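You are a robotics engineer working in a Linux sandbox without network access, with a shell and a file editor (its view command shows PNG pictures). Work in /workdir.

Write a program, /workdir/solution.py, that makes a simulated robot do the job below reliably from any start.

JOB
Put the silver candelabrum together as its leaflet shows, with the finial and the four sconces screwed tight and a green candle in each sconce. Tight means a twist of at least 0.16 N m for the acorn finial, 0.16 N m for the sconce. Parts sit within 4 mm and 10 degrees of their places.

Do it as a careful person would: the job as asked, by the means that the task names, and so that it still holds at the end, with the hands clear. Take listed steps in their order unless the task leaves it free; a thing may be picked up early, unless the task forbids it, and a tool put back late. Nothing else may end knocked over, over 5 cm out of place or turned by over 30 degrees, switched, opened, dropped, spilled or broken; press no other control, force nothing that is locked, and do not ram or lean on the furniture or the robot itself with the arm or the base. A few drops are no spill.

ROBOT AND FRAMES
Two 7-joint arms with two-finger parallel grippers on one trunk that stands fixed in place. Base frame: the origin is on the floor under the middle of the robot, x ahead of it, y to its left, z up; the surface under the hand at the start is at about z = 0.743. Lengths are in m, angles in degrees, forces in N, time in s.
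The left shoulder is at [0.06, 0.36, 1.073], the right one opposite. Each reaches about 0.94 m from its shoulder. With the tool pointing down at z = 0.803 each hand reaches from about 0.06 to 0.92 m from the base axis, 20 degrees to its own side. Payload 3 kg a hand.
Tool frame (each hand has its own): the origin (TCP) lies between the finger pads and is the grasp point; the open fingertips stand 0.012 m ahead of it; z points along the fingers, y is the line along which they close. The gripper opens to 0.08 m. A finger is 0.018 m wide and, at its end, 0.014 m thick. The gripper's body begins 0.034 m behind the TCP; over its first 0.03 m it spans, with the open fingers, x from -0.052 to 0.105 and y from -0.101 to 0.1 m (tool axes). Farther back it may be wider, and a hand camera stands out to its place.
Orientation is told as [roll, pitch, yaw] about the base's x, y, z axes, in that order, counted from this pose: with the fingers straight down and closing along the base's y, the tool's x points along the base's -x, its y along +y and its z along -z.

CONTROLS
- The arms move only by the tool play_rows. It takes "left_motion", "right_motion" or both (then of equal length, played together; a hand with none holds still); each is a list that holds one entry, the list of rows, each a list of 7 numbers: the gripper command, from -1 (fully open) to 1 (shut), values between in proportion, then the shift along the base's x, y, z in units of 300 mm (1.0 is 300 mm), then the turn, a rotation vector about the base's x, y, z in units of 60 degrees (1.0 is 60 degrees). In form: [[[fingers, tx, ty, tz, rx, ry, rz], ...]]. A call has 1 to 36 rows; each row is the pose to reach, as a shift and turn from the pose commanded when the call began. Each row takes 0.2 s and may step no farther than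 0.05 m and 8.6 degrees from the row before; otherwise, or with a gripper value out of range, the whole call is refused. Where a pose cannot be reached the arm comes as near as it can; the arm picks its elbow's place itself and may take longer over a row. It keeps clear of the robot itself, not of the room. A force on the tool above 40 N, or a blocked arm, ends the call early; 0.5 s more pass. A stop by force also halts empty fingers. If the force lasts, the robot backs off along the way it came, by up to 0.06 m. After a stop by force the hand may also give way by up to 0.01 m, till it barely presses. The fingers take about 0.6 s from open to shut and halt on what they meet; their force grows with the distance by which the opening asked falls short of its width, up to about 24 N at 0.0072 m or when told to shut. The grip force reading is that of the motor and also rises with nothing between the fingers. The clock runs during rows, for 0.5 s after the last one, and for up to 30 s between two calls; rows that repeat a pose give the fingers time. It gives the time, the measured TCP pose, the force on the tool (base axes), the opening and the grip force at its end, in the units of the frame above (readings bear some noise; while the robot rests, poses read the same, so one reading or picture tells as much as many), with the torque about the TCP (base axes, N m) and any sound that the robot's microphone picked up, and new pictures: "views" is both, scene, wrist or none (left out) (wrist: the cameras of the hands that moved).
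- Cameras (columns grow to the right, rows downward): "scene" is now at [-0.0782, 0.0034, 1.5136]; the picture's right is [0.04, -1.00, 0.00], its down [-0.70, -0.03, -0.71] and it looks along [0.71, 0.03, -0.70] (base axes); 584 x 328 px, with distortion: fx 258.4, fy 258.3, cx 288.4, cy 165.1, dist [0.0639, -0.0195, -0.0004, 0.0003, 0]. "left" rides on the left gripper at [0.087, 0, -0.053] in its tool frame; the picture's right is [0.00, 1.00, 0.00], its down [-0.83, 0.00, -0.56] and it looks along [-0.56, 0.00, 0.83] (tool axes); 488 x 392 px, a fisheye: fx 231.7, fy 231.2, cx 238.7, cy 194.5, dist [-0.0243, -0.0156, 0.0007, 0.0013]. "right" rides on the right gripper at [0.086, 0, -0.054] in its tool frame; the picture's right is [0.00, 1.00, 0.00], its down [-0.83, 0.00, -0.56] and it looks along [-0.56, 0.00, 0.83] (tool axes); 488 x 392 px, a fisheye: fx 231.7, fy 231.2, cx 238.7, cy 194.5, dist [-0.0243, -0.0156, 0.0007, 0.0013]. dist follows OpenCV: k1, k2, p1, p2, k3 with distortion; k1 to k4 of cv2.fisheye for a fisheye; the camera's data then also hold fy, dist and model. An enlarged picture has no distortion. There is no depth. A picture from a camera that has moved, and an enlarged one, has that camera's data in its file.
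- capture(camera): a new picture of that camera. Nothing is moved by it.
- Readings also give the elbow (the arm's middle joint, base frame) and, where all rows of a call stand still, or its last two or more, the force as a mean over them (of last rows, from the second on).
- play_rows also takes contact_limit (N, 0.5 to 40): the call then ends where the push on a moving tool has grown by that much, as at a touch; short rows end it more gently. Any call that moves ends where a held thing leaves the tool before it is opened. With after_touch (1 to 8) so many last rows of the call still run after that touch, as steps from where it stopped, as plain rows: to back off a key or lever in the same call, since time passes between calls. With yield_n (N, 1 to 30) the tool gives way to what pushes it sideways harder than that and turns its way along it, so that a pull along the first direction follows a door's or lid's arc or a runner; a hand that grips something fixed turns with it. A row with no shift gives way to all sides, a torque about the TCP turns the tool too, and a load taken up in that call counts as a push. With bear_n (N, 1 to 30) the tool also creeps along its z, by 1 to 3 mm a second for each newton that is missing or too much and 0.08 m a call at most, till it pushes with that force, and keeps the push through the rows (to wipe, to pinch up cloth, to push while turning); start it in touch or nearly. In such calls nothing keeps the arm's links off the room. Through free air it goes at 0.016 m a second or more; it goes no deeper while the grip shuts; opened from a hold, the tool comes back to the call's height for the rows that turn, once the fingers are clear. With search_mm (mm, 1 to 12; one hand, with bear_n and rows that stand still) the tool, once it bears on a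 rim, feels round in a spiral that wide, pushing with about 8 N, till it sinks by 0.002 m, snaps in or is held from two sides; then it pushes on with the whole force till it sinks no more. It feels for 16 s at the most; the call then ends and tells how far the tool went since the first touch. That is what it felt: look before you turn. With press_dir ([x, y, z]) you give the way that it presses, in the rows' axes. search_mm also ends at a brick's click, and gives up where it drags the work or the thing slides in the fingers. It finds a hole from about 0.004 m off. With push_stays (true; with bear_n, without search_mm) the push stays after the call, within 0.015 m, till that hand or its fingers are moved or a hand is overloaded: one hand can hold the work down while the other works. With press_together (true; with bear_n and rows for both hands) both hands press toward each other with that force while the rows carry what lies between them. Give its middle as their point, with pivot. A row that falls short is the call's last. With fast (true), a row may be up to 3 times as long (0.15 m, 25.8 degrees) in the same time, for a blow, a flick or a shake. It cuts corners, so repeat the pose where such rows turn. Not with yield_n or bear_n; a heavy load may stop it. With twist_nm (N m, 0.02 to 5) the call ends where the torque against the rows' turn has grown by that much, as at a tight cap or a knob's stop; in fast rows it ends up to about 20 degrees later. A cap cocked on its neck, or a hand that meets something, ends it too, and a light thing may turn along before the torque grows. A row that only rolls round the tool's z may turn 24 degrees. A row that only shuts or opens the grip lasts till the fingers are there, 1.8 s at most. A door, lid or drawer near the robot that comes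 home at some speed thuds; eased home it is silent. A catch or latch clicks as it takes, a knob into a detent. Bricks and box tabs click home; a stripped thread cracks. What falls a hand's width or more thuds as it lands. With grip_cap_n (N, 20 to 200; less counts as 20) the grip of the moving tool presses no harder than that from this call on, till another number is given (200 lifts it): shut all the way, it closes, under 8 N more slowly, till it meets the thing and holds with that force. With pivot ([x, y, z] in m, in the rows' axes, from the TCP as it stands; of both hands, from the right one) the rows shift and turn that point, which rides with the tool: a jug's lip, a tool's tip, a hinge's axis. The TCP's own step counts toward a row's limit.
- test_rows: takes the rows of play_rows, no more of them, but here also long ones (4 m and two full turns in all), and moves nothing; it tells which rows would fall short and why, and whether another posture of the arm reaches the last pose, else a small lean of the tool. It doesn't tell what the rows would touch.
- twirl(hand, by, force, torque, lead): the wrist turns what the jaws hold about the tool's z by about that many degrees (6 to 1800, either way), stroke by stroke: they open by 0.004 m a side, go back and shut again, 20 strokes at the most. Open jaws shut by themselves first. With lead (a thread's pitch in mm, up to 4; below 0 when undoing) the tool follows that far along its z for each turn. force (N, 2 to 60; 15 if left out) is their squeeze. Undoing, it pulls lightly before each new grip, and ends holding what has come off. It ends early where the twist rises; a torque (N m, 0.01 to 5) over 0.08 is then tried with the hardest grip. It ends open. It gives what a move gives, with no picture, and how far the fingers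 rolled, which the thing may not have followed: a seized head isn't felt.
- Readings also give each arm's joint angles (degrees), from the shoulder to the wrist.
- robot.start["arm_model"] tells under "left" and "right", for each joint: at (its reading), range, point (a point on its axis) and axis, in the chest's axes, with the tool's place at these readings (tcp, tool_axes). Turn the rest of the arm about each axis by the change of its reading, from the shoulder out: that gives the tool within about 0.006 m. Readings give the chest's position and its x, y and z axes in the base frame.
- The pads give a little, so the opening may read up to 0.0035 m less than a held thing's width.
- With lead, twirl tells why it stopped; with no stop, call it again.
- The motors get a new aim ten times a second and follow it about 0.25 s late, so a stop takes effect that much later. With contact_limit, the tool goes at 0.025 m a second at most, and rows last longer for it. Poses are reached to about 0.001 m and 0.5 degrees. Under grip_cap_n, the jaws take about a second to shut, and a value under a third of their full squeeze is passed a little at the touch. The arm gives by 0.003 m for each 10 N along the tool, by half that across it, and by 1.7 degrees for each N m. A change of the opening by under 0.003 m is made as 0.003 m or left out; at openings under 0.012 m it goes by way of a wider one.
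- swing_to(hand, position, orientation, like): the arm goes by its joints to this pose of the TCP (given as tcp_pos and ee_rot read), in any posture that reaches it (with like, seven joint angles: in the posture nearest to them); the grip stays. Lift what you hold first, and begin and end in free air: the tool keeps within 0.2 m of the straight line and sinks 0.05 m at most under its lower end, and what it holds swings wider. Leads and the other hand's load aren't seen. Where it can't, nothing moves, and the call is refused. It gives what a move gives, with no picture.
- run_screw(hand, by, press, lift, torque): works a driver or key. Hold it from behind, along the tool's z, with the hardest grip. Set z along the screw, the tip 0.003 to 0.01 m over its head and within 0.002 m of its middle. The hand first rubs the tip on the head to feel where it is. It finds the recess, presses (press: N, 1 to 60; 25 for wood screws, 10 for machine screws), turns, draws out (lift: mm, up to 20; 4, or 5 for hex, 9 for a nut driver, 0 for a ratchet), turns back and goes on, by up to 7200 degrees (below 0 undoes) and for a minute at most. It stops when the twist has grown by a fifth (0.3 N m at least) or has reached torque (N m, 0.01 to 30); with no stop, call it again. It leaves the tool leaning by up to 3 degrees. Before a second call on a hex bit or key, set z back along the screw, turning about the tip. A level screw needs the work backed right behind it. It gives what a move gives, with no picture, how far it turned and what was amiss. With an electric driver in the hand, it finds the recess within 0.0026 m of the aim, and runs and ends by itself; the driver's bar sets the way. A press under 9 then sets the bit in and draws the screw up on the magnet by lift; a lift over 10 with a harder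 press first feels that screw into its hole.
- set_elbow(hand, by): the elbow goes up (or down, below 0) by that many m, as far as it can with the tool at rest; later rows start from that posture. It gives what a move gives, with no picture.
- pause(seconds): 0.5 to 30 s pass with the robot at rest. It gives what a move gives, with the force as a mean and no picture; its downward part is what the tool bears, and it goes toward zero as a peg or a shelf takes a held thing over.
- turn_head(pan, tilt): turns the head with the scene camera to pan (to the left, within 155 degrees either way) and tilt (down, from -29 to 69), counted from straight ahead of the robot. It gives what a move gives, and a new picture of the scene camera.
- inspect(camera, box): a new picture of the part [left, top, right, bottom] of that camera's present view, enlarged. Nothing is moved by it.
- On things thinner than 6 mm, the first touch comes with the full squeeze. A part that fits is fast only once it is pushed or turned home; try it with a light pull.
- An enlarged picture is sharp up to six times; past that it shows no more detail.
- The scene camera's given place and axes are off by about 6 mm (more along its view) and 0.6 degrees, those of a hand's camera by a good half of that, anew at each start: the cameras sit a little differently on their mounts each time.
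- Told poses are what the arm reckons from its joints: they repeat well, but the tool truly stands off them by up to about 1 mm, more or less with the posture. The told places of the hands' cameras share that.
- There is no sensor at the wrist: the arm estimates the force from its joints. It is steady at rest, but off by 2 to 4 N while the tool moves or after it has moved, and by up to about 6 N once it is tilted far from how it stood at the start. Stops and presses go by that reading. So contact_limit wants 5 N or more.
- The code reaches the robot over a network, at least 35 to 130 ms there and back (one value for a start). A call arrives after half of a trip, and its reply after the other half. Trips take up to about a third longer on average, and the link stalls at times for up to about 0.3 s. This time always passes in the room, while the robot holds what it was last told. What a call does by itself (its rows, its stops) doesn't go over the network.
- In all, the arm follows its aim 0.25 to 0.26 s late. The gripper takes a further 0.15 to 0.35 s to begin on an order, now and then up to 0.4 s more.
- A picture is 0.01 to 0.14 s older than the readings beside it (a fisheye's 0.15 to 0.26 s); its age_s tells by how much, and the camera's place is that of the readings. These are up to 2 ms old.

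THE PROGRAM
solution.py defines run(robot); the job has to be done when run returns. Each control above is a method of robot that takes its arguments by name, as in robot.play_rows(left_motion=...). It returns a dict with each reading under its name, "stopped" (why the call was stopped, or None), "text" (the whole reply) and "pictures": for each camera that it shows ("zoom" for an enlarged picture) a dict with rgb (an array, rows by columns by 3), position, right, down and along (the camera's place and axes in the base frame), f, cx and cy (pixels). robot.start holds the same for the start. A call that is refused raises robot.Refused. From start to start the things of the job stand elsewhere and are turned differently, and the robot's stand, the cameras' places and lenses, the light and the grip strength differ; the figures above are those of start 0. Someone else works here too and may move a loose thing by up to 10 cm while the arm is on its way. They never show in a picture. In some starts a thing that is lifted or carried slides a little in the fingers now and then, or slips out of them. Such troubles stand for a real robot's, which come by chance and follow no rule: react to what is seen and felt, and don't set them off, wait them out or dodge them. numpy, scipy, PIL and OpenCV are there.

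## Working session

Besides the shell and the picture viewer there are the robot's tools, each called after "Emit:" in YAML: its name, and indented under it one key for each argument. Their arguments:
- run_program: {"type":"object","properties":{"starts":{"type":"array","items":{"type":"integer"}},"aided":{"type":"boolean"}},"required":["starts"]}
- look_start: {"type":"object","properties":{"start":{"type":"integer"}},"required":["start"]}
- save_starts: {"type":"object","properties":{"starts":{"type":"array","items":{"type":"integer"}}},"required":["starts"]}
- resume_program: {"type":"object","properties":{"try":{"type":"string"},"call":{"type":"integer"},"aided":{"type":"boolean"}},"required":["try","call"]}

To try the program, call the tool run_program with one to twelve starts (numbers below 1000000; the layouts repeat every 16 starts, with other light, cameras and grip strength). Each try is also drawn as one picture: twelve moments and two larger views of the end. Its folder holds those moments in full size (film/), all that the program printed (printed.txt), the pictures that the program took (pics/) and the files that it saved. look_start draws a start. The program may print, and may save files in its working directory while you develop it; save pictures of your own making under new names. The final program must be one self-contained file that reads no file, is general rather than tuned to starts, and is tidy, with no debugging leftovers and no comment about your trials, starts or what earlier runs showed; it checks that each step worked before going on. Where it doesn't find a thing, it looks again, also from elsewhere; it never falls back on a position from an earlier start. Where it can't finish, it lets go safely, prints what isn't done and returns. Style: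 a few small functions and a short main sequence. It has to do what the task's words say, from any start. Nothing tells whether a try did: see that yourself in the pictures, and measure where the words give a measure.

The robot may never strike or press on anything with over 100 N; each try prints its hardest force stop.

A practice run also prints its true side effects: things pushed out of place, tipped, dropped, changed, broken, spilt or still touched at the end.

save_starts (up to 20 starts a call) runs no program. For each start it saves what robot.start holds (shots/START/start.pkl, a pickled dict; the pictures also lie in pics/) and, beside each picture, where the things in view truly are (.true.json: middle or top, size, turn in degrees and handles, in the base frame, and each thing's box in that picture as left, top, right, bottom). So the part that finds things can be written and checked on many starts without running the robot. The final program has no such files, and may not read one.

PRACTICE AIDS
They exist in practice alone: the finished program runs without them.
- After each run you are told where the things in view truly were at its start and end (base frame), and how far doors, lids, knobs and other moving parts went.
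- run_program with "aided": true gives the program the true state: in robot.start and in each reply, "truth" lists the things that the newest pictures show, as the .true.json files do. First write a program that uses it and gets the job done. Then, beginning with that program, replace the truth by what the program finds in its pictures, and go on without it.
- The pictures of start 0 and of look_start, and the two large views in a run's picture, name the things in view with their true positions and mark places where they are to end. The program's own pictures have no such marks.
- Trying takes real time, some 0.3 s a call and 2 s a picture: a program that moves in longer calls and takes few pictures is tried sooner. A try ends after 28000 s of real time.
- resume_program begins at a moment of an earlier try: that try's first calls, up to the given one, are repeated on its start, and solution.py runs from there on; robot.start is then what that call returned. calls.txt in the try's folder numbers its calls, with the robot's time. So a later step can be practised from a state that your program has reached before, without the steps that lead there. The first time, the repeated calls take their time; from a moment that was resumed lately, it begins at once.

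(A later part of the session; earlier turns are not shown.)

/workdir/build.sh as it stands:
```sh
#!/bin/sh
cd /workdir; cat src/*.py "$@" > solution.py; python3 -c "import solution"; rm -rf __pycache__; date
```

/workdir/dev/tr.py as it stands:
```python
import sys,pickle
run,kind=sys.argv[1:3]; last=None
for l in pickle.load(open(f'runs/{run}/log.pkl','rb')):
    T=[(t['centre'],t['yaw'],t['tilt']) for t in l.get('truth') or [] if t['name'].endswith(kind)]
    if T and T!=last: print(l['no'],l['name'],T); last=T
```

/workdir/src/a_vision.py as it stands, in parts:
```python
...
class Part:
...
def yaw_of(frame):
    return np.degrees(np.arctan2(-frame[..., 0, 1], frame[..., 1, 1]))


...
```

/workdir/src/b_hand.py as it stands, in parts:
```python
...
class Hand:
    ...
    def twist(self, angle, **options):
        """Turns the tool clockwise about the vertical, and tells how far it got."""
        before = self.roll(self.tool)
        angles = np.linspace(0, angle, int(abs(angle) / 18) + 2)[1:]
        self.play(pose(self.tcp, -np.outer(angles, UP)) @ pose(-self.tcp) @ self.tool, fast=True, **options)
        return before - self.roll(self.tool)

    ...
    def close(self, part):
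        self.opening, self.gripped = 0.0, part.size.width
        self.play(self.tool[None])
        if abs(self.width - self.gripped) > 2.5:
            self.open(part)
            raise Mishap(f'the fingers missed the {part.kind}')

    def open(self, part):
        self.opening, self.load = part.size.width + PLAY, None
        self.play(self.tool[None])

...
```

```bash
cd /workdir && tail -12 runs/026_start0/trace.txt | cut -c1-220; grep -E '^(26[5-9]|27[0-4]) ' runs/026_start0/joints.txt; grep -B8 -A3 SEARCH runs/026_start2/trace.txt | cut -c1-220; grep -B9 'sconce -125' runs/026_start3/trace.txt; python3 dev/tr.py 026_start3 foot | cut -c1-100; python3 dev/tr.py 026_start0 foot | cut -c1-100; tail -4 runs/026_start6/trace.txt;  grep -E '^(12[1-6]) ' runs/026_start6/joints.txt
```

```text
[247 503s] INSERT pan [0.1 0.5 4.4] [-2.1, 0.8, 2.7] w 45.8
[252 508s]   #28 pan 0.70 d [ 0.3  0.4 -0.2] 0.0 err [ 0.1 -0.4 -1.4] tilt 0
[256 517s]   #29 pan 0.88 d [-0.7 -0.3  0. ] 0.0 err [-0.1 -0.2 -1.2] tilt 0
[256 517s] PICK right pan [0.63  0.018 0.755] y-4 t0
[266 537s]   #30 stud 0.86 d [-0.4 -0.3  0. ] 0.0 
[270 546s]   STOP play_rows ose now lies on the row's line, as far along as the tool got [-0.3, 1.4, 0.1] [-0.6, -0.6, 1.4]
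[270 546s]   SHORT right [ 0.681 -0.503  0.892] [ 0.6 -0.5  6.4] [-0.1  0.2 -0.3] [-11.1, 27.6, -2.1, 106.8, 1.6, 46.1, -4.1]
[272 560s]   SEARCH ['the right tool went since the first touch: [0.0037, -0.0106, -0.001]']
[272 560s] INSERT pan [  4.3 -11.    5.2] [-4.5, 5.2, 4.8] w 45.6
[276 566s]   #31 pan 0.07 d [-3.6  3.  -1.5] 0.0 err [-7.8 13.7 -2.6] tilt 0
[278 567s]   #32 pan 0.06 d [-0.5  2.3 -1.2] 0.0 err [-4.7 13.  -2.4] tilt 0
[278 567s] MISHAP the pan is not in its seat
265 play_ r [ 0.769 -0.515  0.953] [  0   0 -10] [-11  38  -2  80   1  62  -3] [-2.3, -0.6, -1.4] 0.0456
267 play_ r [ 0.681 -0.504  0.953] [  0   0 -10] [-11  22  -2 106   2  52  -4] [-0.1, 0.3, -0.8] 0.0456
268 play_ r [ 0.681 -0.503  0.923] [  0   0 -10] [-11  25  -2 107   1  48  -3] [-1.5, 0.0, 0.2] 0.0454
269 play_ r [ 0.681 -0.503  0.923] [  0   0 -10] [-11  25  -2 107   1  48  -3] [-1.4, -0.1, 0.3] 0.0454
270 play_ r [ 0.682 -0.504  0.898] [  0   0 -10] [-11  28  -2 107   2  46  -4] [-0.6, -0.6, 1.4] 0.0456
271 play_ r [ 0.682 -0.504  0.898] [  0   0 -10] [-11  28  -2 107   2  46  -4] [-0.4, -0.6, 4.1] 0.0456
272 play_ r [ 0.685 -0.514  0.897] [  0   0 -10] [-12  29  -2 105   2  47  -5] [-4.5, 5.2, 4.8] 0.0456
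273 play_ r [ 0.685 -0.514  0.897] [  0   0 -10] [-12  28  -2 105   2  46  -5] [-1.1, 1.4, -0.6] 0.0626
274 play_ r [ 0.686 -0.516  0.98 ] [  0   0 -10] [-12  22  -3 102   1  56  -5] [-0.9, 0.0, -2.1] 0.0626
[566 1155s]   #48 sconce 0.86 d [ 1.4 -0.5  0. ] 0.0 err [ 0.1  0.9 -0.1] tilt 0
[566 1155s] PICK right sconce [ 0.919 -0.137  0.764] y158 t50
[572 1168s] SPOT [ 0.75  -0.079  0.736]
[587 1200s]   #49 sconce 0.79 d [-0.4 -0.5  0. ] 0.0 err [-0.6  0.2 -0.1] tilt 0
[587 1200s] PICK right sconce [ 0.749 -0.08   0.764] y-31 t0
[596 1218s]   #50 pan 0.73 d [ 5.8 -1.   0. ] 0.0 err [-0.2 -0.7 -0.1] tilt 0
[600 1227s]   STOP play_rows ose now lies on the row's line, as far along as the tool got [0.9, 1.7, -0.2] [0.2, 2.9, -0.4]
[600 1227s]   SHORT right [ 0.608 -0.374  0.905] [-0.6  0.2  5.5] [ 0.1 -0.1 -0. ] [18.9, 13.9, -20.2, 127.6, 7.2, 39.3, -7.3]
[602 1233s]   SEARCH ['the right tool went since the first touch: [-0.0014, 0.0005, -0.0053]', 'stopped in row 8 (right hand): it sank and bears again, or is held from two sides; the commanded pose is now the measured on
[602 1233s]   STOP play_rows d from two sides; the commanded pose is now the measured one [1.0, 1.6, 0.4] [0.0, 2.5, -1.0]
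[602 1233s] INSERT sconce [-2.1  1.2 -0.3] [0.0, 2.5, -1.0] w 28.9
[637 1301s] TIGHT sconce -28 [-0.1 -0.1 84.5] 0.05/28.9 -0.04/30.0 -0.02/28.9 -0.03/30.4 -0.04/28.9 0.00/28.9 0.02/28.9 0.14/28.9 0.29/28.9 0.40/28.9
[514 1023s] TIGHT sconce -35 [-0.6 -0.2 85.5] -0.05/29.5 -0.07/30.0 -0.02/29.5 0.01/30.1 0.11/29.3 -0.07/29.3 -0.01/29.1 0.09/29.1 0.12/29.0 0.26/28.8 0.36/28.8
[519 1035s]   #45 sconce 0.23 d [0.2 0.6 0. ] 0.0 err [ 0.2 -0.   0.7] tilt 0
[524 1042s]   #46 sconce 0.84 d [-0.2 -0.   0. ] 0.0 err [-0.2 -0.6  0.7] tilt 0
[524 1042s] PICK right sconce [ 0.875 -0.183  0.773] y175 t20
[532 1059s] SPOT [ 0.763 -0.108  0.745]
[546 1088s]   #47 sconce 0.82 d [-0.1 -0.3  0. ] 0.0 err [ 0.4 -0.1  0.7] tilt 0
[546 1088s] PICK right sconce [ 0.762 -0.108  0.773] y1 t0
[555 1105s]   #48 pan 0.74 d [4.6 0.3 0. ] 0.0 err [-0.4 -0.2  0.7] tilt 0
[559 1115s] INSERT sconce [ 0.1 -0.  -0. ] [0.5, -0.6, -0.5] w 29.4
[643 1243s] TIGHT sconce -125 [ 0.4  0.5 84.9] 0.01/29.4 -0.35/30.2 0.08/29.4 0.07/30.2 -0.07/29.3 0.02/29.3 0.09/29.3 0.19/29.3 -0.05/30.1 0.01/30.1 -0.03/30.1 -0.02/30.2 0.14/30.2 -0.02/30.2 0.03/30.2 -0.01/30.2 0.02/30.2 -0.01/30.2 -0.03/30.0 0.02/30.0 0.01/30.1 -0.08/30.0 0.08/30.0 0.06/30.0 0.11/30.0 0.20/30.0
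5 pan [([0.764, 0.022, 0.815], -86.0, 0)]
14 foot [([0.599, -0.517, 0.815], -112.0, 0)]
26 pan [([0.598, -0.518, 0.815], -113.0, 0)]
41 sconce [([0.599, -0.518, 0.815], -114.0, 0)]
43 sconce [([0.598, -0.519, 0.815], -116.0, 0)]
49 candle [([0.594, -0.516, 0.815], -117.0, 0)]
5 pan [([0.712, 0.133, 0.813], -82.0, 0)]
14 foot [([0.663, -0.42, 0.813], -123.0, 0)]
31 pan [([0.669, -0.43, 0.813], -125.0, 0)]
[118 256s] PICK right finial [ 0.65  -0.265  0.744] y-2 t0
[125 270s]   STOP play_rows ng left the tool; the commanded pose is now the measured one [0.7, -2.8, 1.8] [1.1, 0.6, 0.1]
[125 270s]   HEARD thud
[125 270s] MISHAP the finial has slipped
121 play_ r [ 0.65  -0.264  0.75 ] [0 0 7] [-11  42  19 113 -26  29  19] [1.2, 0.4, 0.2] 0.0406
122 play_ r [ 0.65  -0.264  0.744] [0 0 8] [-11  43  19 113 -28  29  20] [1.5, 1.6, -0.6] 0.0406
123 play_ r [ 0.65  -0.264  0.744] [0 0 8] [-11  43  19 113 -28  29  20] [1.5, 1.8, -0.7] 0.025
124 play_ r [ 0.651 -0.265  0.768] [0 0 8] [-12  40  20 114 -26  31  19] [2.1, 1.5, -1.1] 0.025
125 play_ r [ 0.65  -0.265  0.911] [0 0 8] [-18  23  28 116 -15  44  12] [1.1, 0.6, 0.1] 0.0
126 pause r [ 0.65  -0.264  0.911] [0 0 8] [-18  23  28 116 -15  44  12] [1.3, 0.8, 0.1] 0.0
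```

```bash
cd /workdir && python3 dev/tr.py 026_start3 sconce | cut -c1-220 | tail -14; grep -E '^(549|55[0-1]|559|56[0-9]|57[0-9]|58[0-9]|59[0-4]|64[0-2]) ' runs/026_start3/joints.txt | cut -c1-46,84-
```

```text
5 pan [([0.558, -0.115, 0.763], -73.0, 0), ([0.66, -0.158, 0.763], -68.0, 0), ([0.772, -0.178, 0.763], -89.0, 0), ([0.875, -0.182, 0.763], -94.0, 0)]
40 pan [([0.764, -0.495, 0.961], -103.0, 0), ([0.66, -0.158, 0.763], -68.0, 0), ([0.772, -0.178, 0.763], -89.0, 0), ([0.875, -0.182, 0.763], -94.0, 0)]
41 sconce [([0.679, -0.49, 0.901], -112.0, 0), ([0.66, -0.158, 0.763], -68.0, 0), ([0.772, -0.178, 0.763], -89.0, 0), ([0.875, -0.182, 0.763], -94.0, 0)]
42 pan [([0.679, -0.49, 0.901], -112.0, 0), ([0.71, -0.627, 0.969], -24.0, 0), ([0.772, -0.178, 0.763], -89.0, 0), ([0.875, -0.182, 0.763], -94.0, 0)]
43 sconce [([0.679, -0.494, 0.901], -114.0, 0), ([0.623, -0.6, 0.901], -33.0, 0), ([0.772, -0.178, 0.763], -89.0, 0), ([0.875, -0.182, 0.763], -94.0, 0)]
44 pan [([0.679, -0.494, 0.901], -114.0, 0), ([0.623, -0.6, 0.901], -33.0, 0), ([0.6, -0.579, 0.969], -29.0, 0), ([0.875, -0.182, 0.763], -94.0, 0)]
45 sconce [([0.679, -0.494, 0.901], -114.0, 0), ([0.623, -0.6, 0.901], -33.0, 0), ([0.516, -0.544, 0.901], -36.0, 0), ([0.875, -0.182, 0.763], -94.0, 0)]
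47 sconce [([0.679, -0.494, 0.901], -114.0, 0), ([0.623, -0.6, 0.901], -33.0, 0), ([0.516, -0.544, 0.901], -36.0, 0), ([0.762, -0.108, 0.763], -81.0, 0)]
48 pan [([0.679, -0.494, 0.901], -114.0, 0), ([0.623, -0.6, 0.901], -33.0, 0), ([0.516, -0.544, 0.901], -36.0, 0), ([0.652, -0.447, 0.969], -110.0, 0)]
49 candle [([0.676, -0.493, 0.901], -115.0, 0), ([0.617, -0.598, 0.901], -32.0, 0), ([0.512, -0.539, 0.901], -35.0, 0), ([0.571, -0.435, 0.901], -125.0, 0)]
549 play_ r [ 0.762 -0.108  0.779] [ 0  0 20] 8] 0.0456
550 play_ r [ 0.763 -0.108  0.773] [ 0  0 20] 6] 0.0456
551 play_ r [ 0.763 -0.108  0.773] [ 0  0 20] 9] 0.0295
559 play_ r [ 0.572 -0.438  0.914] [ 0  0 -8] 0.6, -0.5] 0.0294
560 play_ r [ 0.572 -0.438  0.914] [ 0  0 -8] 0.7, -0.6] 0.0294
561 play_ r [ 0.572 -0.438  0.913] [  0   0 -9, -3.6, -0.3] 0.0294
562 play_ r [ 0.572 -0.438  0.914] [  0   0 -9, -0.4, -0.1] 0.0463
563 play_ r [ 0.572 -0.438  0.913] [  0  -1 170] [0.4, 1.5, -0.7] 0.0463
564 play_ r [ 0.572 -0.438  0.913] [  0  -1 179] [0.8, 0.2, -0.4] 0.0302
565 play_ r [ 0.572 -0.438  0.913] [  0  -1 -9, 0.9, -2.3] 0.0302
566 play_ r [ 0.572 -0.438  0.914] [  0  -1 -9, 0.5, -0.3] 0.0462
567 play_ r [ 0.572 -0.438  0.913] [  0   0 170] [2.1, -0.2, 0.3] 0.0462
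568 play_ r [ 0.572 -0.438  0.913] [  0   0 170] [1.7, -0.9, 0.5] 0.0294
569 play_ r [ 0.572 -0.438  0.912] [  0   0 -92, 0.1, -3.1] 0.0294
570 play_ r [ 0.572 -0.438  0.913] [  0   0 -91, -0.4, -0.9] 0.0463
571 play_ r [ 0.572 -0.437  0.913] [  0   0 170] [1.1, 0.1, -0.4] 0.0463
572 play_ r [ 0.572 -0.438  0.913] [  0   0 170] [0.8, -1.1, -0.5] 0.0302
573 play_ r [ 0.572 -0.438  0.912] [  0   0 -9, 0.8, 0.4] 0.0302
574 play_ r [ 0.572 -0.437  0.914] [  0   0 -9, 0.2, 0.3] 0.0462
575 play_ r [ 0.572 -0.437  0.913] [  0   0 170] [0.7, -1.4, -1.3] 0.0462
576 play_ r [ 0.572 -0.438  0.913] [  0   0 170] [0.6, -1.0, -1.5] 0.0293
577 play_ r [ 0.573 -0.438  0.913] [ 0  0 13] .0, -3.0] 0.0293
578 play_ r [ 0.573 -0.438  0.914] [ 0  0 13] .6, -0.9] 0.0462
579 play_ r [ 0.573 -0.438  0.914] [ 0  0 13] .0, -0.9] 0.0293
580 play_ r [ 0.573 -0.438  0.914] [0 0 7] [  , -1.1] 0.0293
581 play_ r [ 0.573 -0.438  0.914] [0 0 7] [  , -1.1] 0.0462
582 play_ r [ 0.573 -0.438  0.914] [0 0 7] [  , -1.1] 0.0293
583 play_ r [ 0.573 -0.438  0.914] [0 0 1] [  , -0.7] 0.0293
584 play_ r [ 0.573 -0.438  0.914] [0 0 1] [  , -0.8] 0.0462
585 play_ r [ 0.573 -0.438  0.914] [0 0 1] [  , -0.8] 0.0293
586 play_ r [ 0.573 -0.438  0.914] [ 0  0 -5] 1.1, -0.8] 0.0293
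587 play_ r [ 0.573 -0.438  0.914] [ 0  0 -5] 0.5, -0.8] 0.0462
588 play_ r [ 0.573 -0.438  0.914] [ 0  0 -5] 0.6, -0.9] 0.0293
589 play_ r [ 0.573 -0.437  0.914] [  0   0 -1, 1.0, -0.3] 0.0301
590 play_ r [ 0.572 -0.438  0.914] [  0   0 -1, -1.2, -0.6] 0.0461
591 play_ r [ 0.572 -0.436  0.914] [  0   0 -1, 1.6, -0.2] 0.0301
592 play_ r [ 0.572 -0.436  0.914] [  0   0 -1, 2.1, 0.2] 0.0301
593 play_ r [ 0.572 -0.438  0.914] [  0   0 -1, -0.4, 0.0] 0.0461
594 play_ r [ 0.572 -0.436  0.914] [  0   0 -1, 2.0, 0.1] 0.0301
640 play_ r [ 0.572 -0.435  0.913] [  0   0 152] [0.6, 0.4, 0.3] 0.03
641 play_ r [ 0.572 -0.436  0.913] [  0   0 146] [1.5, 4.4, 0.3] 0.03
642 play_ r [ 0.573 -0.438  0.914] [  0   0 146] [0.4, 0.6, -0.3] 0.0459
```

```bash
cd /workdir && cat > dev/e8.py <<'E'
def _run(robot):
    robot.start.setdefault('pictures',{})
    for s in ('left','right'):
        if s not in robot.start['pictures']: robot.start['pictures'][s]=robot.capture(camera=s)['pictures'][s]
    h=Hand(robot,'right'); part=Part('sconce',None); ST['tw']=[]
    def yaw():
        T=robot.capture(camera='right')['truth']; return [(t['name'][-4:],t['centre'],t['yaw'],t['tilt']) for t in T if t['name'].endswith('foot') or norm(t['centre']-h.tcp)<.05]
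    print(yaw(),round(yaw_of(h.tool)))
    for i in range(9):
        h.close(part); h.twist(6); a=h.torque; w=h.width
        h.open(part); print(round(yaw_of(h.tool)),'rel',round(a-h.torque,2),'w',round(w,1),yaw())
E
./build.sh dev/hooks.py dev/e8.py
```

```text
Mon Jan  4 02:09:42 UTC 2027
```

Emit:
resume_program:
  try: "026_start3"
  call: 581
  aided: true

```text
start 3: the program ran to its end; ended at 1199 s after 39 calls; force stops 0; side effects: none; picture: runs/027_start3/film.png
truly, at the start (base frame, m): candelabrum foot middle [0.764, 0.022, 0.815], turned -86.0 degrees; baluster stem middle [0.661, 0.17, 0.779], turned -93.0 degrees; four-armed branch middle [0.846, 0.205, 0.766], turned -85.0 degrees; drip pan middle [0.633, -0.084, 0.749], turned -96.0 degrees; green candle middle [0.638, -0.239, 0.799], turned -97.0 degrees; drip pan middle [0.705, -0.1, 0.749], turned -94.0 degrees; green candle middle [0.698, -0.247, 0.799], turned -97.0 degrees; drip pan middle [0.784, -0.097, 0.749], turned -122.0 degrees; green candle middle [0.757, -0.255, 0.799], turned -97.0 degrees; drip pan middle [0.877, -0.082, 0.749], turned -106.0 degrees; green candle middle [0.817, -0.263, 0.799], turned -97.0 degrees; acorn finial middle [0.678, 0.274, 0.763], turned -108.0 degrees; sconce middle [0.558, -0.115, 0.763], turned -73.0 degrees; sconce middle [0.66, -0.158, 0.763], turned -68.0 degrees; sconce middle [0.772, -0.178, 0.763], turned -89.0 degrees; sconce middle [0.875, -0.182, 0.763], turned -94.0 degrees
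truly, at the end (base frame, m): candelabrum foot middle [0.597, -0.519, 0.815], turned -116.0 degrees; baluster stem middle [0.597, -0.519, 0.809], turned -164.0 degrees; four-armed branch middle [0.596, -0.519, 0.866], turned 152.0 degrees; drip pan middle [0.622, -0.599, 0.885], turned -100.0 degrees; green candle middle [0.638, -0.239, 0.799], turned -97.0 degrees; drip pan middle [0.516, -0.542, 0.885], turned 166.0 degrees; green candle middle [0.698, -0.247, 0.799], turned -97.0 degrees; drip pan middle [0.678, -0.495, 0.885], turned -82.0 degrees; green candle middle [0.757, -0.255, 0.799], turned -97.0 degrees; drip pan middle [0.571, -0.437, 0.885], turned -110.0 degrees; green candle middle [0.817, -0.263, 0.799], turned -97.0 degrees; acorn finial middle [0.597, -0.519, 0.893], turned 169.0 degrees; sconce middle [0.678, -0.494, 0.901], turned -114.0 degrees; sconce middle [0.621, -0.6, 0.901], turned -33.0 degrees; sconce middle [0.515, -0.543, 0.901], turned -36.0 degrees; sconce middle [0.572, -0.437, 0.901], turned -124.0 degrees
[('foot', [0.597, -0.519, 0.815], -116.0, 0), (' pan', [0.571, -0.438, 0.885], -110.0, 0), ('once', [0.572, -0.438, 0.901], -99.0, 0)] 7
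1 rel 0.04 w 29.3 [('foot', [0.597, -0.519, 0.815], -116.0, 0), (' pan', [0.571, -0.438, 0.885], -110.0, 0), ('once', [0.572, -0.438, 0.901], -105.0, 0)]
-5 rel 0.14 w 29.3 [('foot', [0.597, -0.519, 0.815], -116.0, 0), (' pan', [0.571, -0.438, 0.885], -110.0, 0), ('once', [0.572, -0.438, 0.901], -111.0, 0)]
-11 rel 0.34 w 29.3 [('foot', [0.597, -0.519, 0.815], -116.0, 0), (' pan', [0.571, -0.438, 0.885], -110.0, 0), ('once', [0.572, -0.438, 0.901], -116.0, 0)]
-17 rel 0.47 w 29.3 [('foot', [0.597, -0.519, 0.815], -116.0, 0), (' pan', [0.572, -0.438, 0.885], -110.0, 0), ('once', [0.572, -0.437, 0.901], -122.0, 0)]
-23 rel 0.42 w 29.7 [('foot', [0.597, -0.519, 0.815], -116.0, 0), (' pan', [0.572, -0.438, 0.885], -110.0, 0), ('once', [0.572, -0.437, 0.901], -124.0, 0)]
-29 rel 0.39 w 30.2 [('foot', [0.597, -0.519, 0.815], -116.0, 0), (' pan', [0.572, -0.438, 0.885], -110.0, 0), ('once', [0.572, -0.437, 0.901], -124.0, 0)]
-35 rel 0.24 w 30.2 [('foot', [0.597, -0.519, 0.815], -116.0, 0), (' pan', [0.572, -0.438, 0.885], -110.0, 0), ('once', [0.572, -0.437, 0.901], -124.0, 0)]
-41 rel 0.35 w 30.1 [('foot', [0.597, -0.519, 0.815], -116.0, 0), (' pan', [0.572, -0.438, 0.885], -110.0, 0), ('once', [0.572, -0.437, 0.901], -124.0, 0)]
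-47 rel 0.07 w 29.5 [('foot', [0.597, -0.519, 0.815], -116.0, 0), (' pan', [0.571, -0.437, 0.885], -110.0, 0), ('once', [0.572, -0.437, 0.901], -124.0, 0)]
```

```bash
cd /workdir && ls && cat build.sh && wc -l src/* && cat src/a_vision.py
```

```text
build.sh
dev
pics
runs
shots
solution.py
src
start0
tmp
#!/bin/sh
cd /workdir; cat src/*.py "$@" > solution.py; python3 -c "import solution"; rm -rf __pycache__; date
  249 src/a_vision.py
  162 src/b_hand.py
  166 src/c_table.py
  336 src/d_job.py
  913 total
"""Puts the silver candelabrum together.

The right hand surveys the table, carries the foot to a clear spot and fits every part there, in the leaflet's order.
Parts that it cannot take as they stand are first brought closer by either hand.
Poses are 4 x 4 transforms in metres; the measures of parts and hands are in millimetres, angles in degrees.
"""
from collections import namedtuple
from dataclasses import dataclass
from itertools import product

import cv2
import numpy as np
from numpy.linalg import inv, norm
from scipy import ndimage
from scipy.optimize import least_squares
from scipy.spatial.transform import Rotation

MM = 0.001
UP = np.array([0.0, 0.0, 1.0])
TIGHT = 0.18

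# ---------------------------------------------------------------- the parts

STUDS = 60.1 * np.array([(1, 1), (1, -1), (-1, -1), (-1, 1)])
ARMS = [(*stud * share, 11, 47 * share) for stud in STUDS for share in (0.35, 0.6, 0.8, 1)]

# How many there are, the height and width of the grip, the height above the table at which the part is set on,
# the outline that marks its seat with that outline's height, and upright cylinders (x, y, radius, top) that bound it.
Kind = namedtuple('Kind', 'count grip width level depth mark mark_level bulk')
KINDS = {
    'foot': Kind(1, 113, 9.5, 0, 0, None, 0, [(0, 0, 60, 20), (0, 0, 35, 30), (0, 0, 6, 141)]),
    'stem': Kind(1, 44, 38, 30, 96, 'rod', 0, [(0, 0, 20, 70)]),
    'branch': Kind(1, 28, 29, 100, 26, 'stem', 30, [(0, 0, 15, 30)] + ARMS),
    'finial': Kind(1, 13.5, 25, 136, 5, 'hub', 100, [(0, 0, 13, 38)]),
    'pan': Kind(4, 13.5, 46.5, 136, 11, 'stud', 136, [(0, 0, 24, 10)]),
    'sconce': Kind(4, 28, 30, 141, 6, 'pan', 136, [(0, 0, 16, 38)]),
    'candle': Kind(4, 76, 20, 154, 22, 'sconce', 138, [(0, 0, 10, 106)]),
}
THREAD_TURNS = {'finial': 6, 'sconce': 3}
# A toppled part: the height of its base's middle, its tilt, and the lean from which it rights itself.
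LYING = {'stem': (14.7, 84, 12), 'finial': (12.6, 90, 20), 'sconce': (14.3, 89, 15), 'candle': (10, 90, 4)}
FIXED, RING, FLANK = range(3)


def ring(r, z, sign, arc=180, count=32, side=0, lean=0):
    """Edge points of a level circle, or of its arc toward the viewer; sign is 1 where the inside is the brighter."""
    angles = np.radians(side + arc * (np.arange(count) * 2 + 1 - count) / count)
    return [(0, 0, z, r, angle, lean, RING, sign) for angle in angles]


def flank(low, high, sign, count=4):
    """Edge points on both sides of the silhouette of a cone between two (radius, height) points."""
    slope = (high[0] - low[0]) / (high[1] - low[1])
    points = np.linspace(low, high, 2 * count + 1)[1::2]
    return [(0, 0, z, r, side, slope, FLANK, sign) for r, z in points for side in (-1, 1)]


def square(half, z, sign):
    return [(-t * np.sin(angle), t * np.cos(angle), z, half, angle, 0, FIXED, sign)
            for angle in np.radians([0, 90, 180, 270]) for t in np.linspace(-0.8, 0.8, 6) * half]


def patch(*profile):
    """Edge points around a bright stretch of a lying part, given by (radius, height) points."""
    points = ring(*profile[0], 1, 70, 6, lean=20) + ring(*profile[-1], 1, 70, 6, lean=-20)
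    for low, high in zip(profile, profile[1:]):
        points += flank(low, high, 1, round((high[1] - low[1]) ** 0.5))
    return points


COLLARS = [(*stud, 36, 11, angle, 0, FIXED, 1) for stud in STUDS for angle in np.radians(range(0, 360, 20))]
EDGES = {
    'foot': ring(59.5, 7.8, 1, count=40) + ring(46, 16, 1),
    'rod': ring(46, 16, 1, count=16) + ring(15, 30, 1, count=16) + square(4, 126, -1),
    'stem': ring(14, 70, 1) + ring(6.1, 70, -1),
    'hub': ring(13, 30, 1) + square(4.4, 30, -1),
    'branch': ring(13, 30, 1) + square(4.4, 30, -1) + COLLARS,
    'stud': ring(11, 0, 1),
    'finial': ring(12.6, 14, 1, 100, 20) + ring(10.5, 16, -1, 80, 20),
    'pan': ring(24, 10, 1, count=48) + ring(3.75, 2, -1, count=16),
    'sconce': ring(16, 38, 1) + ring(11.95, 38, -1),
    'candle': flank((10, 35), (10, 92), 1, 8) + flank((10, 92), (4, 100), 1, 6) + ring(10, 92, 1, 80, 10, 180),
    'lying stem': patch((9, 0), (6, 11), (11, 35), (12, 46), (9, 55)) + patch((9, 64), (9, 70)),
    'lying finial': patch((9, 0), (9, 14)) + patch((7, 17), (7, 23), (4, 33)),
    'lying sconce': patch((8, 0), (8, 7)) + patch((5, 13), (8, 20), (9, 38)),
    'lying candle': patch((10, 0), (10, 90), (4, 100)),
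}
EDGES = {name: np.array(rows) * [MM, MM, MM, MM, 1, 1, 1, 1] for name, rows in EDGES.items()}


@dataclass(eq=False)
class Part:
    kind: str
    frame: np.ndarray
    fitted: bool = False

    @property
    def size(self):
        return KINDS[self.kind]


class Mishap(Exception):
    """A step did not go as it should."""


def require(condition, complaint):
    if not condition:
        raise Mishap(complaint)


# ---------------------------------------------------------------- geometry

def pose(place=(0, 0, 0), turn=(0, 0, 0)):
    """Rigid transforms from shifts (m) and rotation vectors (degrees)."""
    frame = np.tile(np.eye(4), np.broadcast_shapes(np.shape(place), np.shape(turn))[:-1] + (1, 1))
    frame[..., :3, :3] = Rotation.from_rotvec(np.array(turn, float), degrees=True).as_matrix()
    frame[..., :3, 3] = place
    return frame


def carry(frame, points):
    return points @ np.swapaxes(frame[..., :3, :3], -1, -2) + frame[..., None, :3, 3]


def raised(frame, height):
    return pose(height * MM * UP) @ frame


def toppled(kind):
    """The pose of a part that lies with its middle over the origin."""
    height, tilt, _ = LYING[kind]
    return pose(np.array([-KINDS[kind].bulk[0][3] / 2, 0, height]) * MM, [0, tilt, 0])


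def lies(frame):
    return bool(np.any(frame[..., 2, 2] < 0.8))


def turn_of(frame):
    return Rotation.from_matrix(frame[..., :3, :3]).as_rotvec(degrees=True)


def yaw_of(frame):
    return np.degrees(np.arctan2(-frame[..., 0, 1], frame[..., 1, 1]))


def bearing(way):
    return np.degrees(np.arctan2(way[..., 1], way[..., 0]))


def wrap(angle, period=360):
    return (angle + period / 2) % period - period / 2


def apart(one, other):
    """The distance between the origins of frames, in mm."""
    return norm(one[..., :3, 3] - other[..., :3, 3], axis=-1) / MM


# ---------------------------------------------------------------- seeing

class Picture:
    def __init__(self, shot, fix=np.eye(4)):
        self.told = pose(shot['position'])
        self.told[:3, :3] = np.column_stack([shot['right'], shot['down'], shot['along']])
        self.camera = self.told @ fix
        self.f, self.centre = shot['f'], np.array([shot['cx'], shot['cy']])
        self.logs = np.log(shot['rgb'].astype(np.float32) + 8)

    def pixels(self, points):
        seen = carry(inv(self.camera), points)
        return self.centre + self.f * seen[..., :2] / np.maximum(seen[..., 2:], MM)

    def sample(self, image, points):
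        """The values of an image of this view at rows of points in the room."""
        return cv2.remap(image, self.pixels(points).astype(np.float32), None, cv2.INTER_LINEAR, borderValue=[np.nan] * 4)

    def blot(self, part):
        """Blots a known part out, so that it is not taken for another."""
        for bottom, top, radius in zip(cylinders(part.kind, part.frame, 0)[0], *cylinders(part.kind, part.frame)):
            width = 2 * radius * MM * self.f / norm(top - self.camera[:3, 3])
            cv2.line(self.logs, *self.pixels(np.array([bottom, top])).astype(int).tolist(), [np.nan] * 3, int(width) + 1)

    def slopes(self, kind, blur):
        """Gradients of the greenness for wax and of the brightness for silver, levelled off at 1."""
        shade = cv2.GaussianBlur(self.logs @ np.float32([-2, 2, 0] if 'candle' in kind else [0, 0.4, 0.6]), (0, 0), blur)
        slope = np.dstack(np.gradient(shade)[::-1])
        return slope / (norm(slope, axis=2, keepdims=True) + np.float32(0.1 / np.hypot(blur, 1)))

    def match(self, kind, frames, slopes):
        """For each pose of a part, how strongly its edges show in sum, and how many are in view."""
        x, y, z, r, angle, lean, style, sign = EDGES[kind].T
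        ex, ey, ez = np.einsum('nij,ni->jn', frames[:, :3, :3], self.camera[:3, 3] - frames[:, :3, 3])[..., None]
        graze = np.where(style == FLANK, (r + lean * (ez - z)) / np.hypot(ex, ey), 0)
        angle = np.where(style == FLANK, angle * np.arccos(np.clip(graze, -1, 1)), angle)
        angle = angle + (style != FIXED) * np.arctan2(ey, ex)
        cos, sin = np.cos(angle), np.sin(angle)
        x, y = x + r * cos, y + r * sin
        lean = np.where((style == FLANK) | (lean != 0), lean, (cos * (ex - x) + sin * (ey - y)) / (ez - z))
        outward = np.dstack([cos, sin, -lean]) @ np.swapaxes(frames[:, :3, :3], 1, 2) @ self.camera[:3, :2]
        slope = self.sample(slopes, carry(frames, np.dstack([x, y, z + 0 * x])))
        fall = -(slope * outward).sum(2) / norm(outward, axis=2)
        shown = (abs(graze) < 1) & np.isfinite(fall)
        return np.where(sign == 0, abs(fall), sign * fall).sum(1, where=shown), shown.sum(1)


def middle_of(name, frames):
    return carry(frames, EDGES[name][:, :3].mean(0)[None])[..., 0, :]


def rate(views, kind, frames):
    """How well poses of a part agree with (picture, slopes) pairs, from 0 to 1."""
    total, count = np.sum([picture.match(kind, frames, slopes) for picture, slopes in views], axis=0)
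    return total / np.maximum(count, 0.6 * len(EDGES[kind]))


def fit(pictures, kind, guess, across, up=0, turn=0):
    """The best pose of a part within so many mm across and up and degrees of turn from a guess, and its rating."""
    dice = np.random.default_rng(0)
    spread = np.array([across, across, up, 0, 0, turn], float)
    pivot = pose(middle_of(kind, guess))
    scale = MM * pictures[0].f / norm(pivot[:3, 3] - pictures[0].camera[:3, 3])
    pixels, finest = spread[:3].max() * scale, max(1, 1.3 * scale * ('lying' in kind or kind == 'foot'))
    moves = np.vstack([0 * spread, dice.uniform(-1, 1, (int(np.clip(pixels ** 2 * (1 + spread[5] / 20), 300, 8000)), 6)) * spread])
    for blur in np.geomspace(max(pixels / 20, 1.2 * finest), finest, 4):
        views = [(picture, picture.slopes(kind, blur)) for picture in pictures]
        for _ in range(3):
            frames = pivot @ pose(moves[:, :3] * MM, moves[:, 3:]) @ inv(pivot) @ guess
            scores = rate(views, kind, frames)
            best = np.argsort(-scores)[:20]
            steps = moves[best] - moves[best[0]]
            steps = np.vstack([steps, dice.normal(size=(300, 20)) @ steps * dice.uniform(0, 0.3, (300, 1))])
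            moves = np.clip(moves[best[0]] + steps, -spread, spread)
    return frames[best[0]], scores[best[0]]


def solve_mount(pictures, points):
    """The correction of a camera's mount that brings the sightings of one point together, the point and the misfit."""
    told = np.array([picture.told for picture in pictures])
    seen = carry(inv([picture.camera for picture in pictures]), points[:, None])[:, 0]
    rays = seen / norm(seen, axis=1, keepdims=True)

    def misfit(x):
        errors = (carry(inv(told @ pose(x[:3] * MM, x[3:6])), points[:1] + x[6:] * MM)[:, 0] - seen) / MM
        errors -= 0.8 * rays * (errors * rays).sum(1, keepdims=True)
        return np.r_[errors.ravel(), 0.05 * x[:3], 0.4 * x[3:6]]

    best = least_squares(misfit, np.zeros(9))
    return pose(best.x[:3] * MM, best.x[3:6]), points[0] + best.x[6:] * MM, abs(best.fun[:-6]).max()
```

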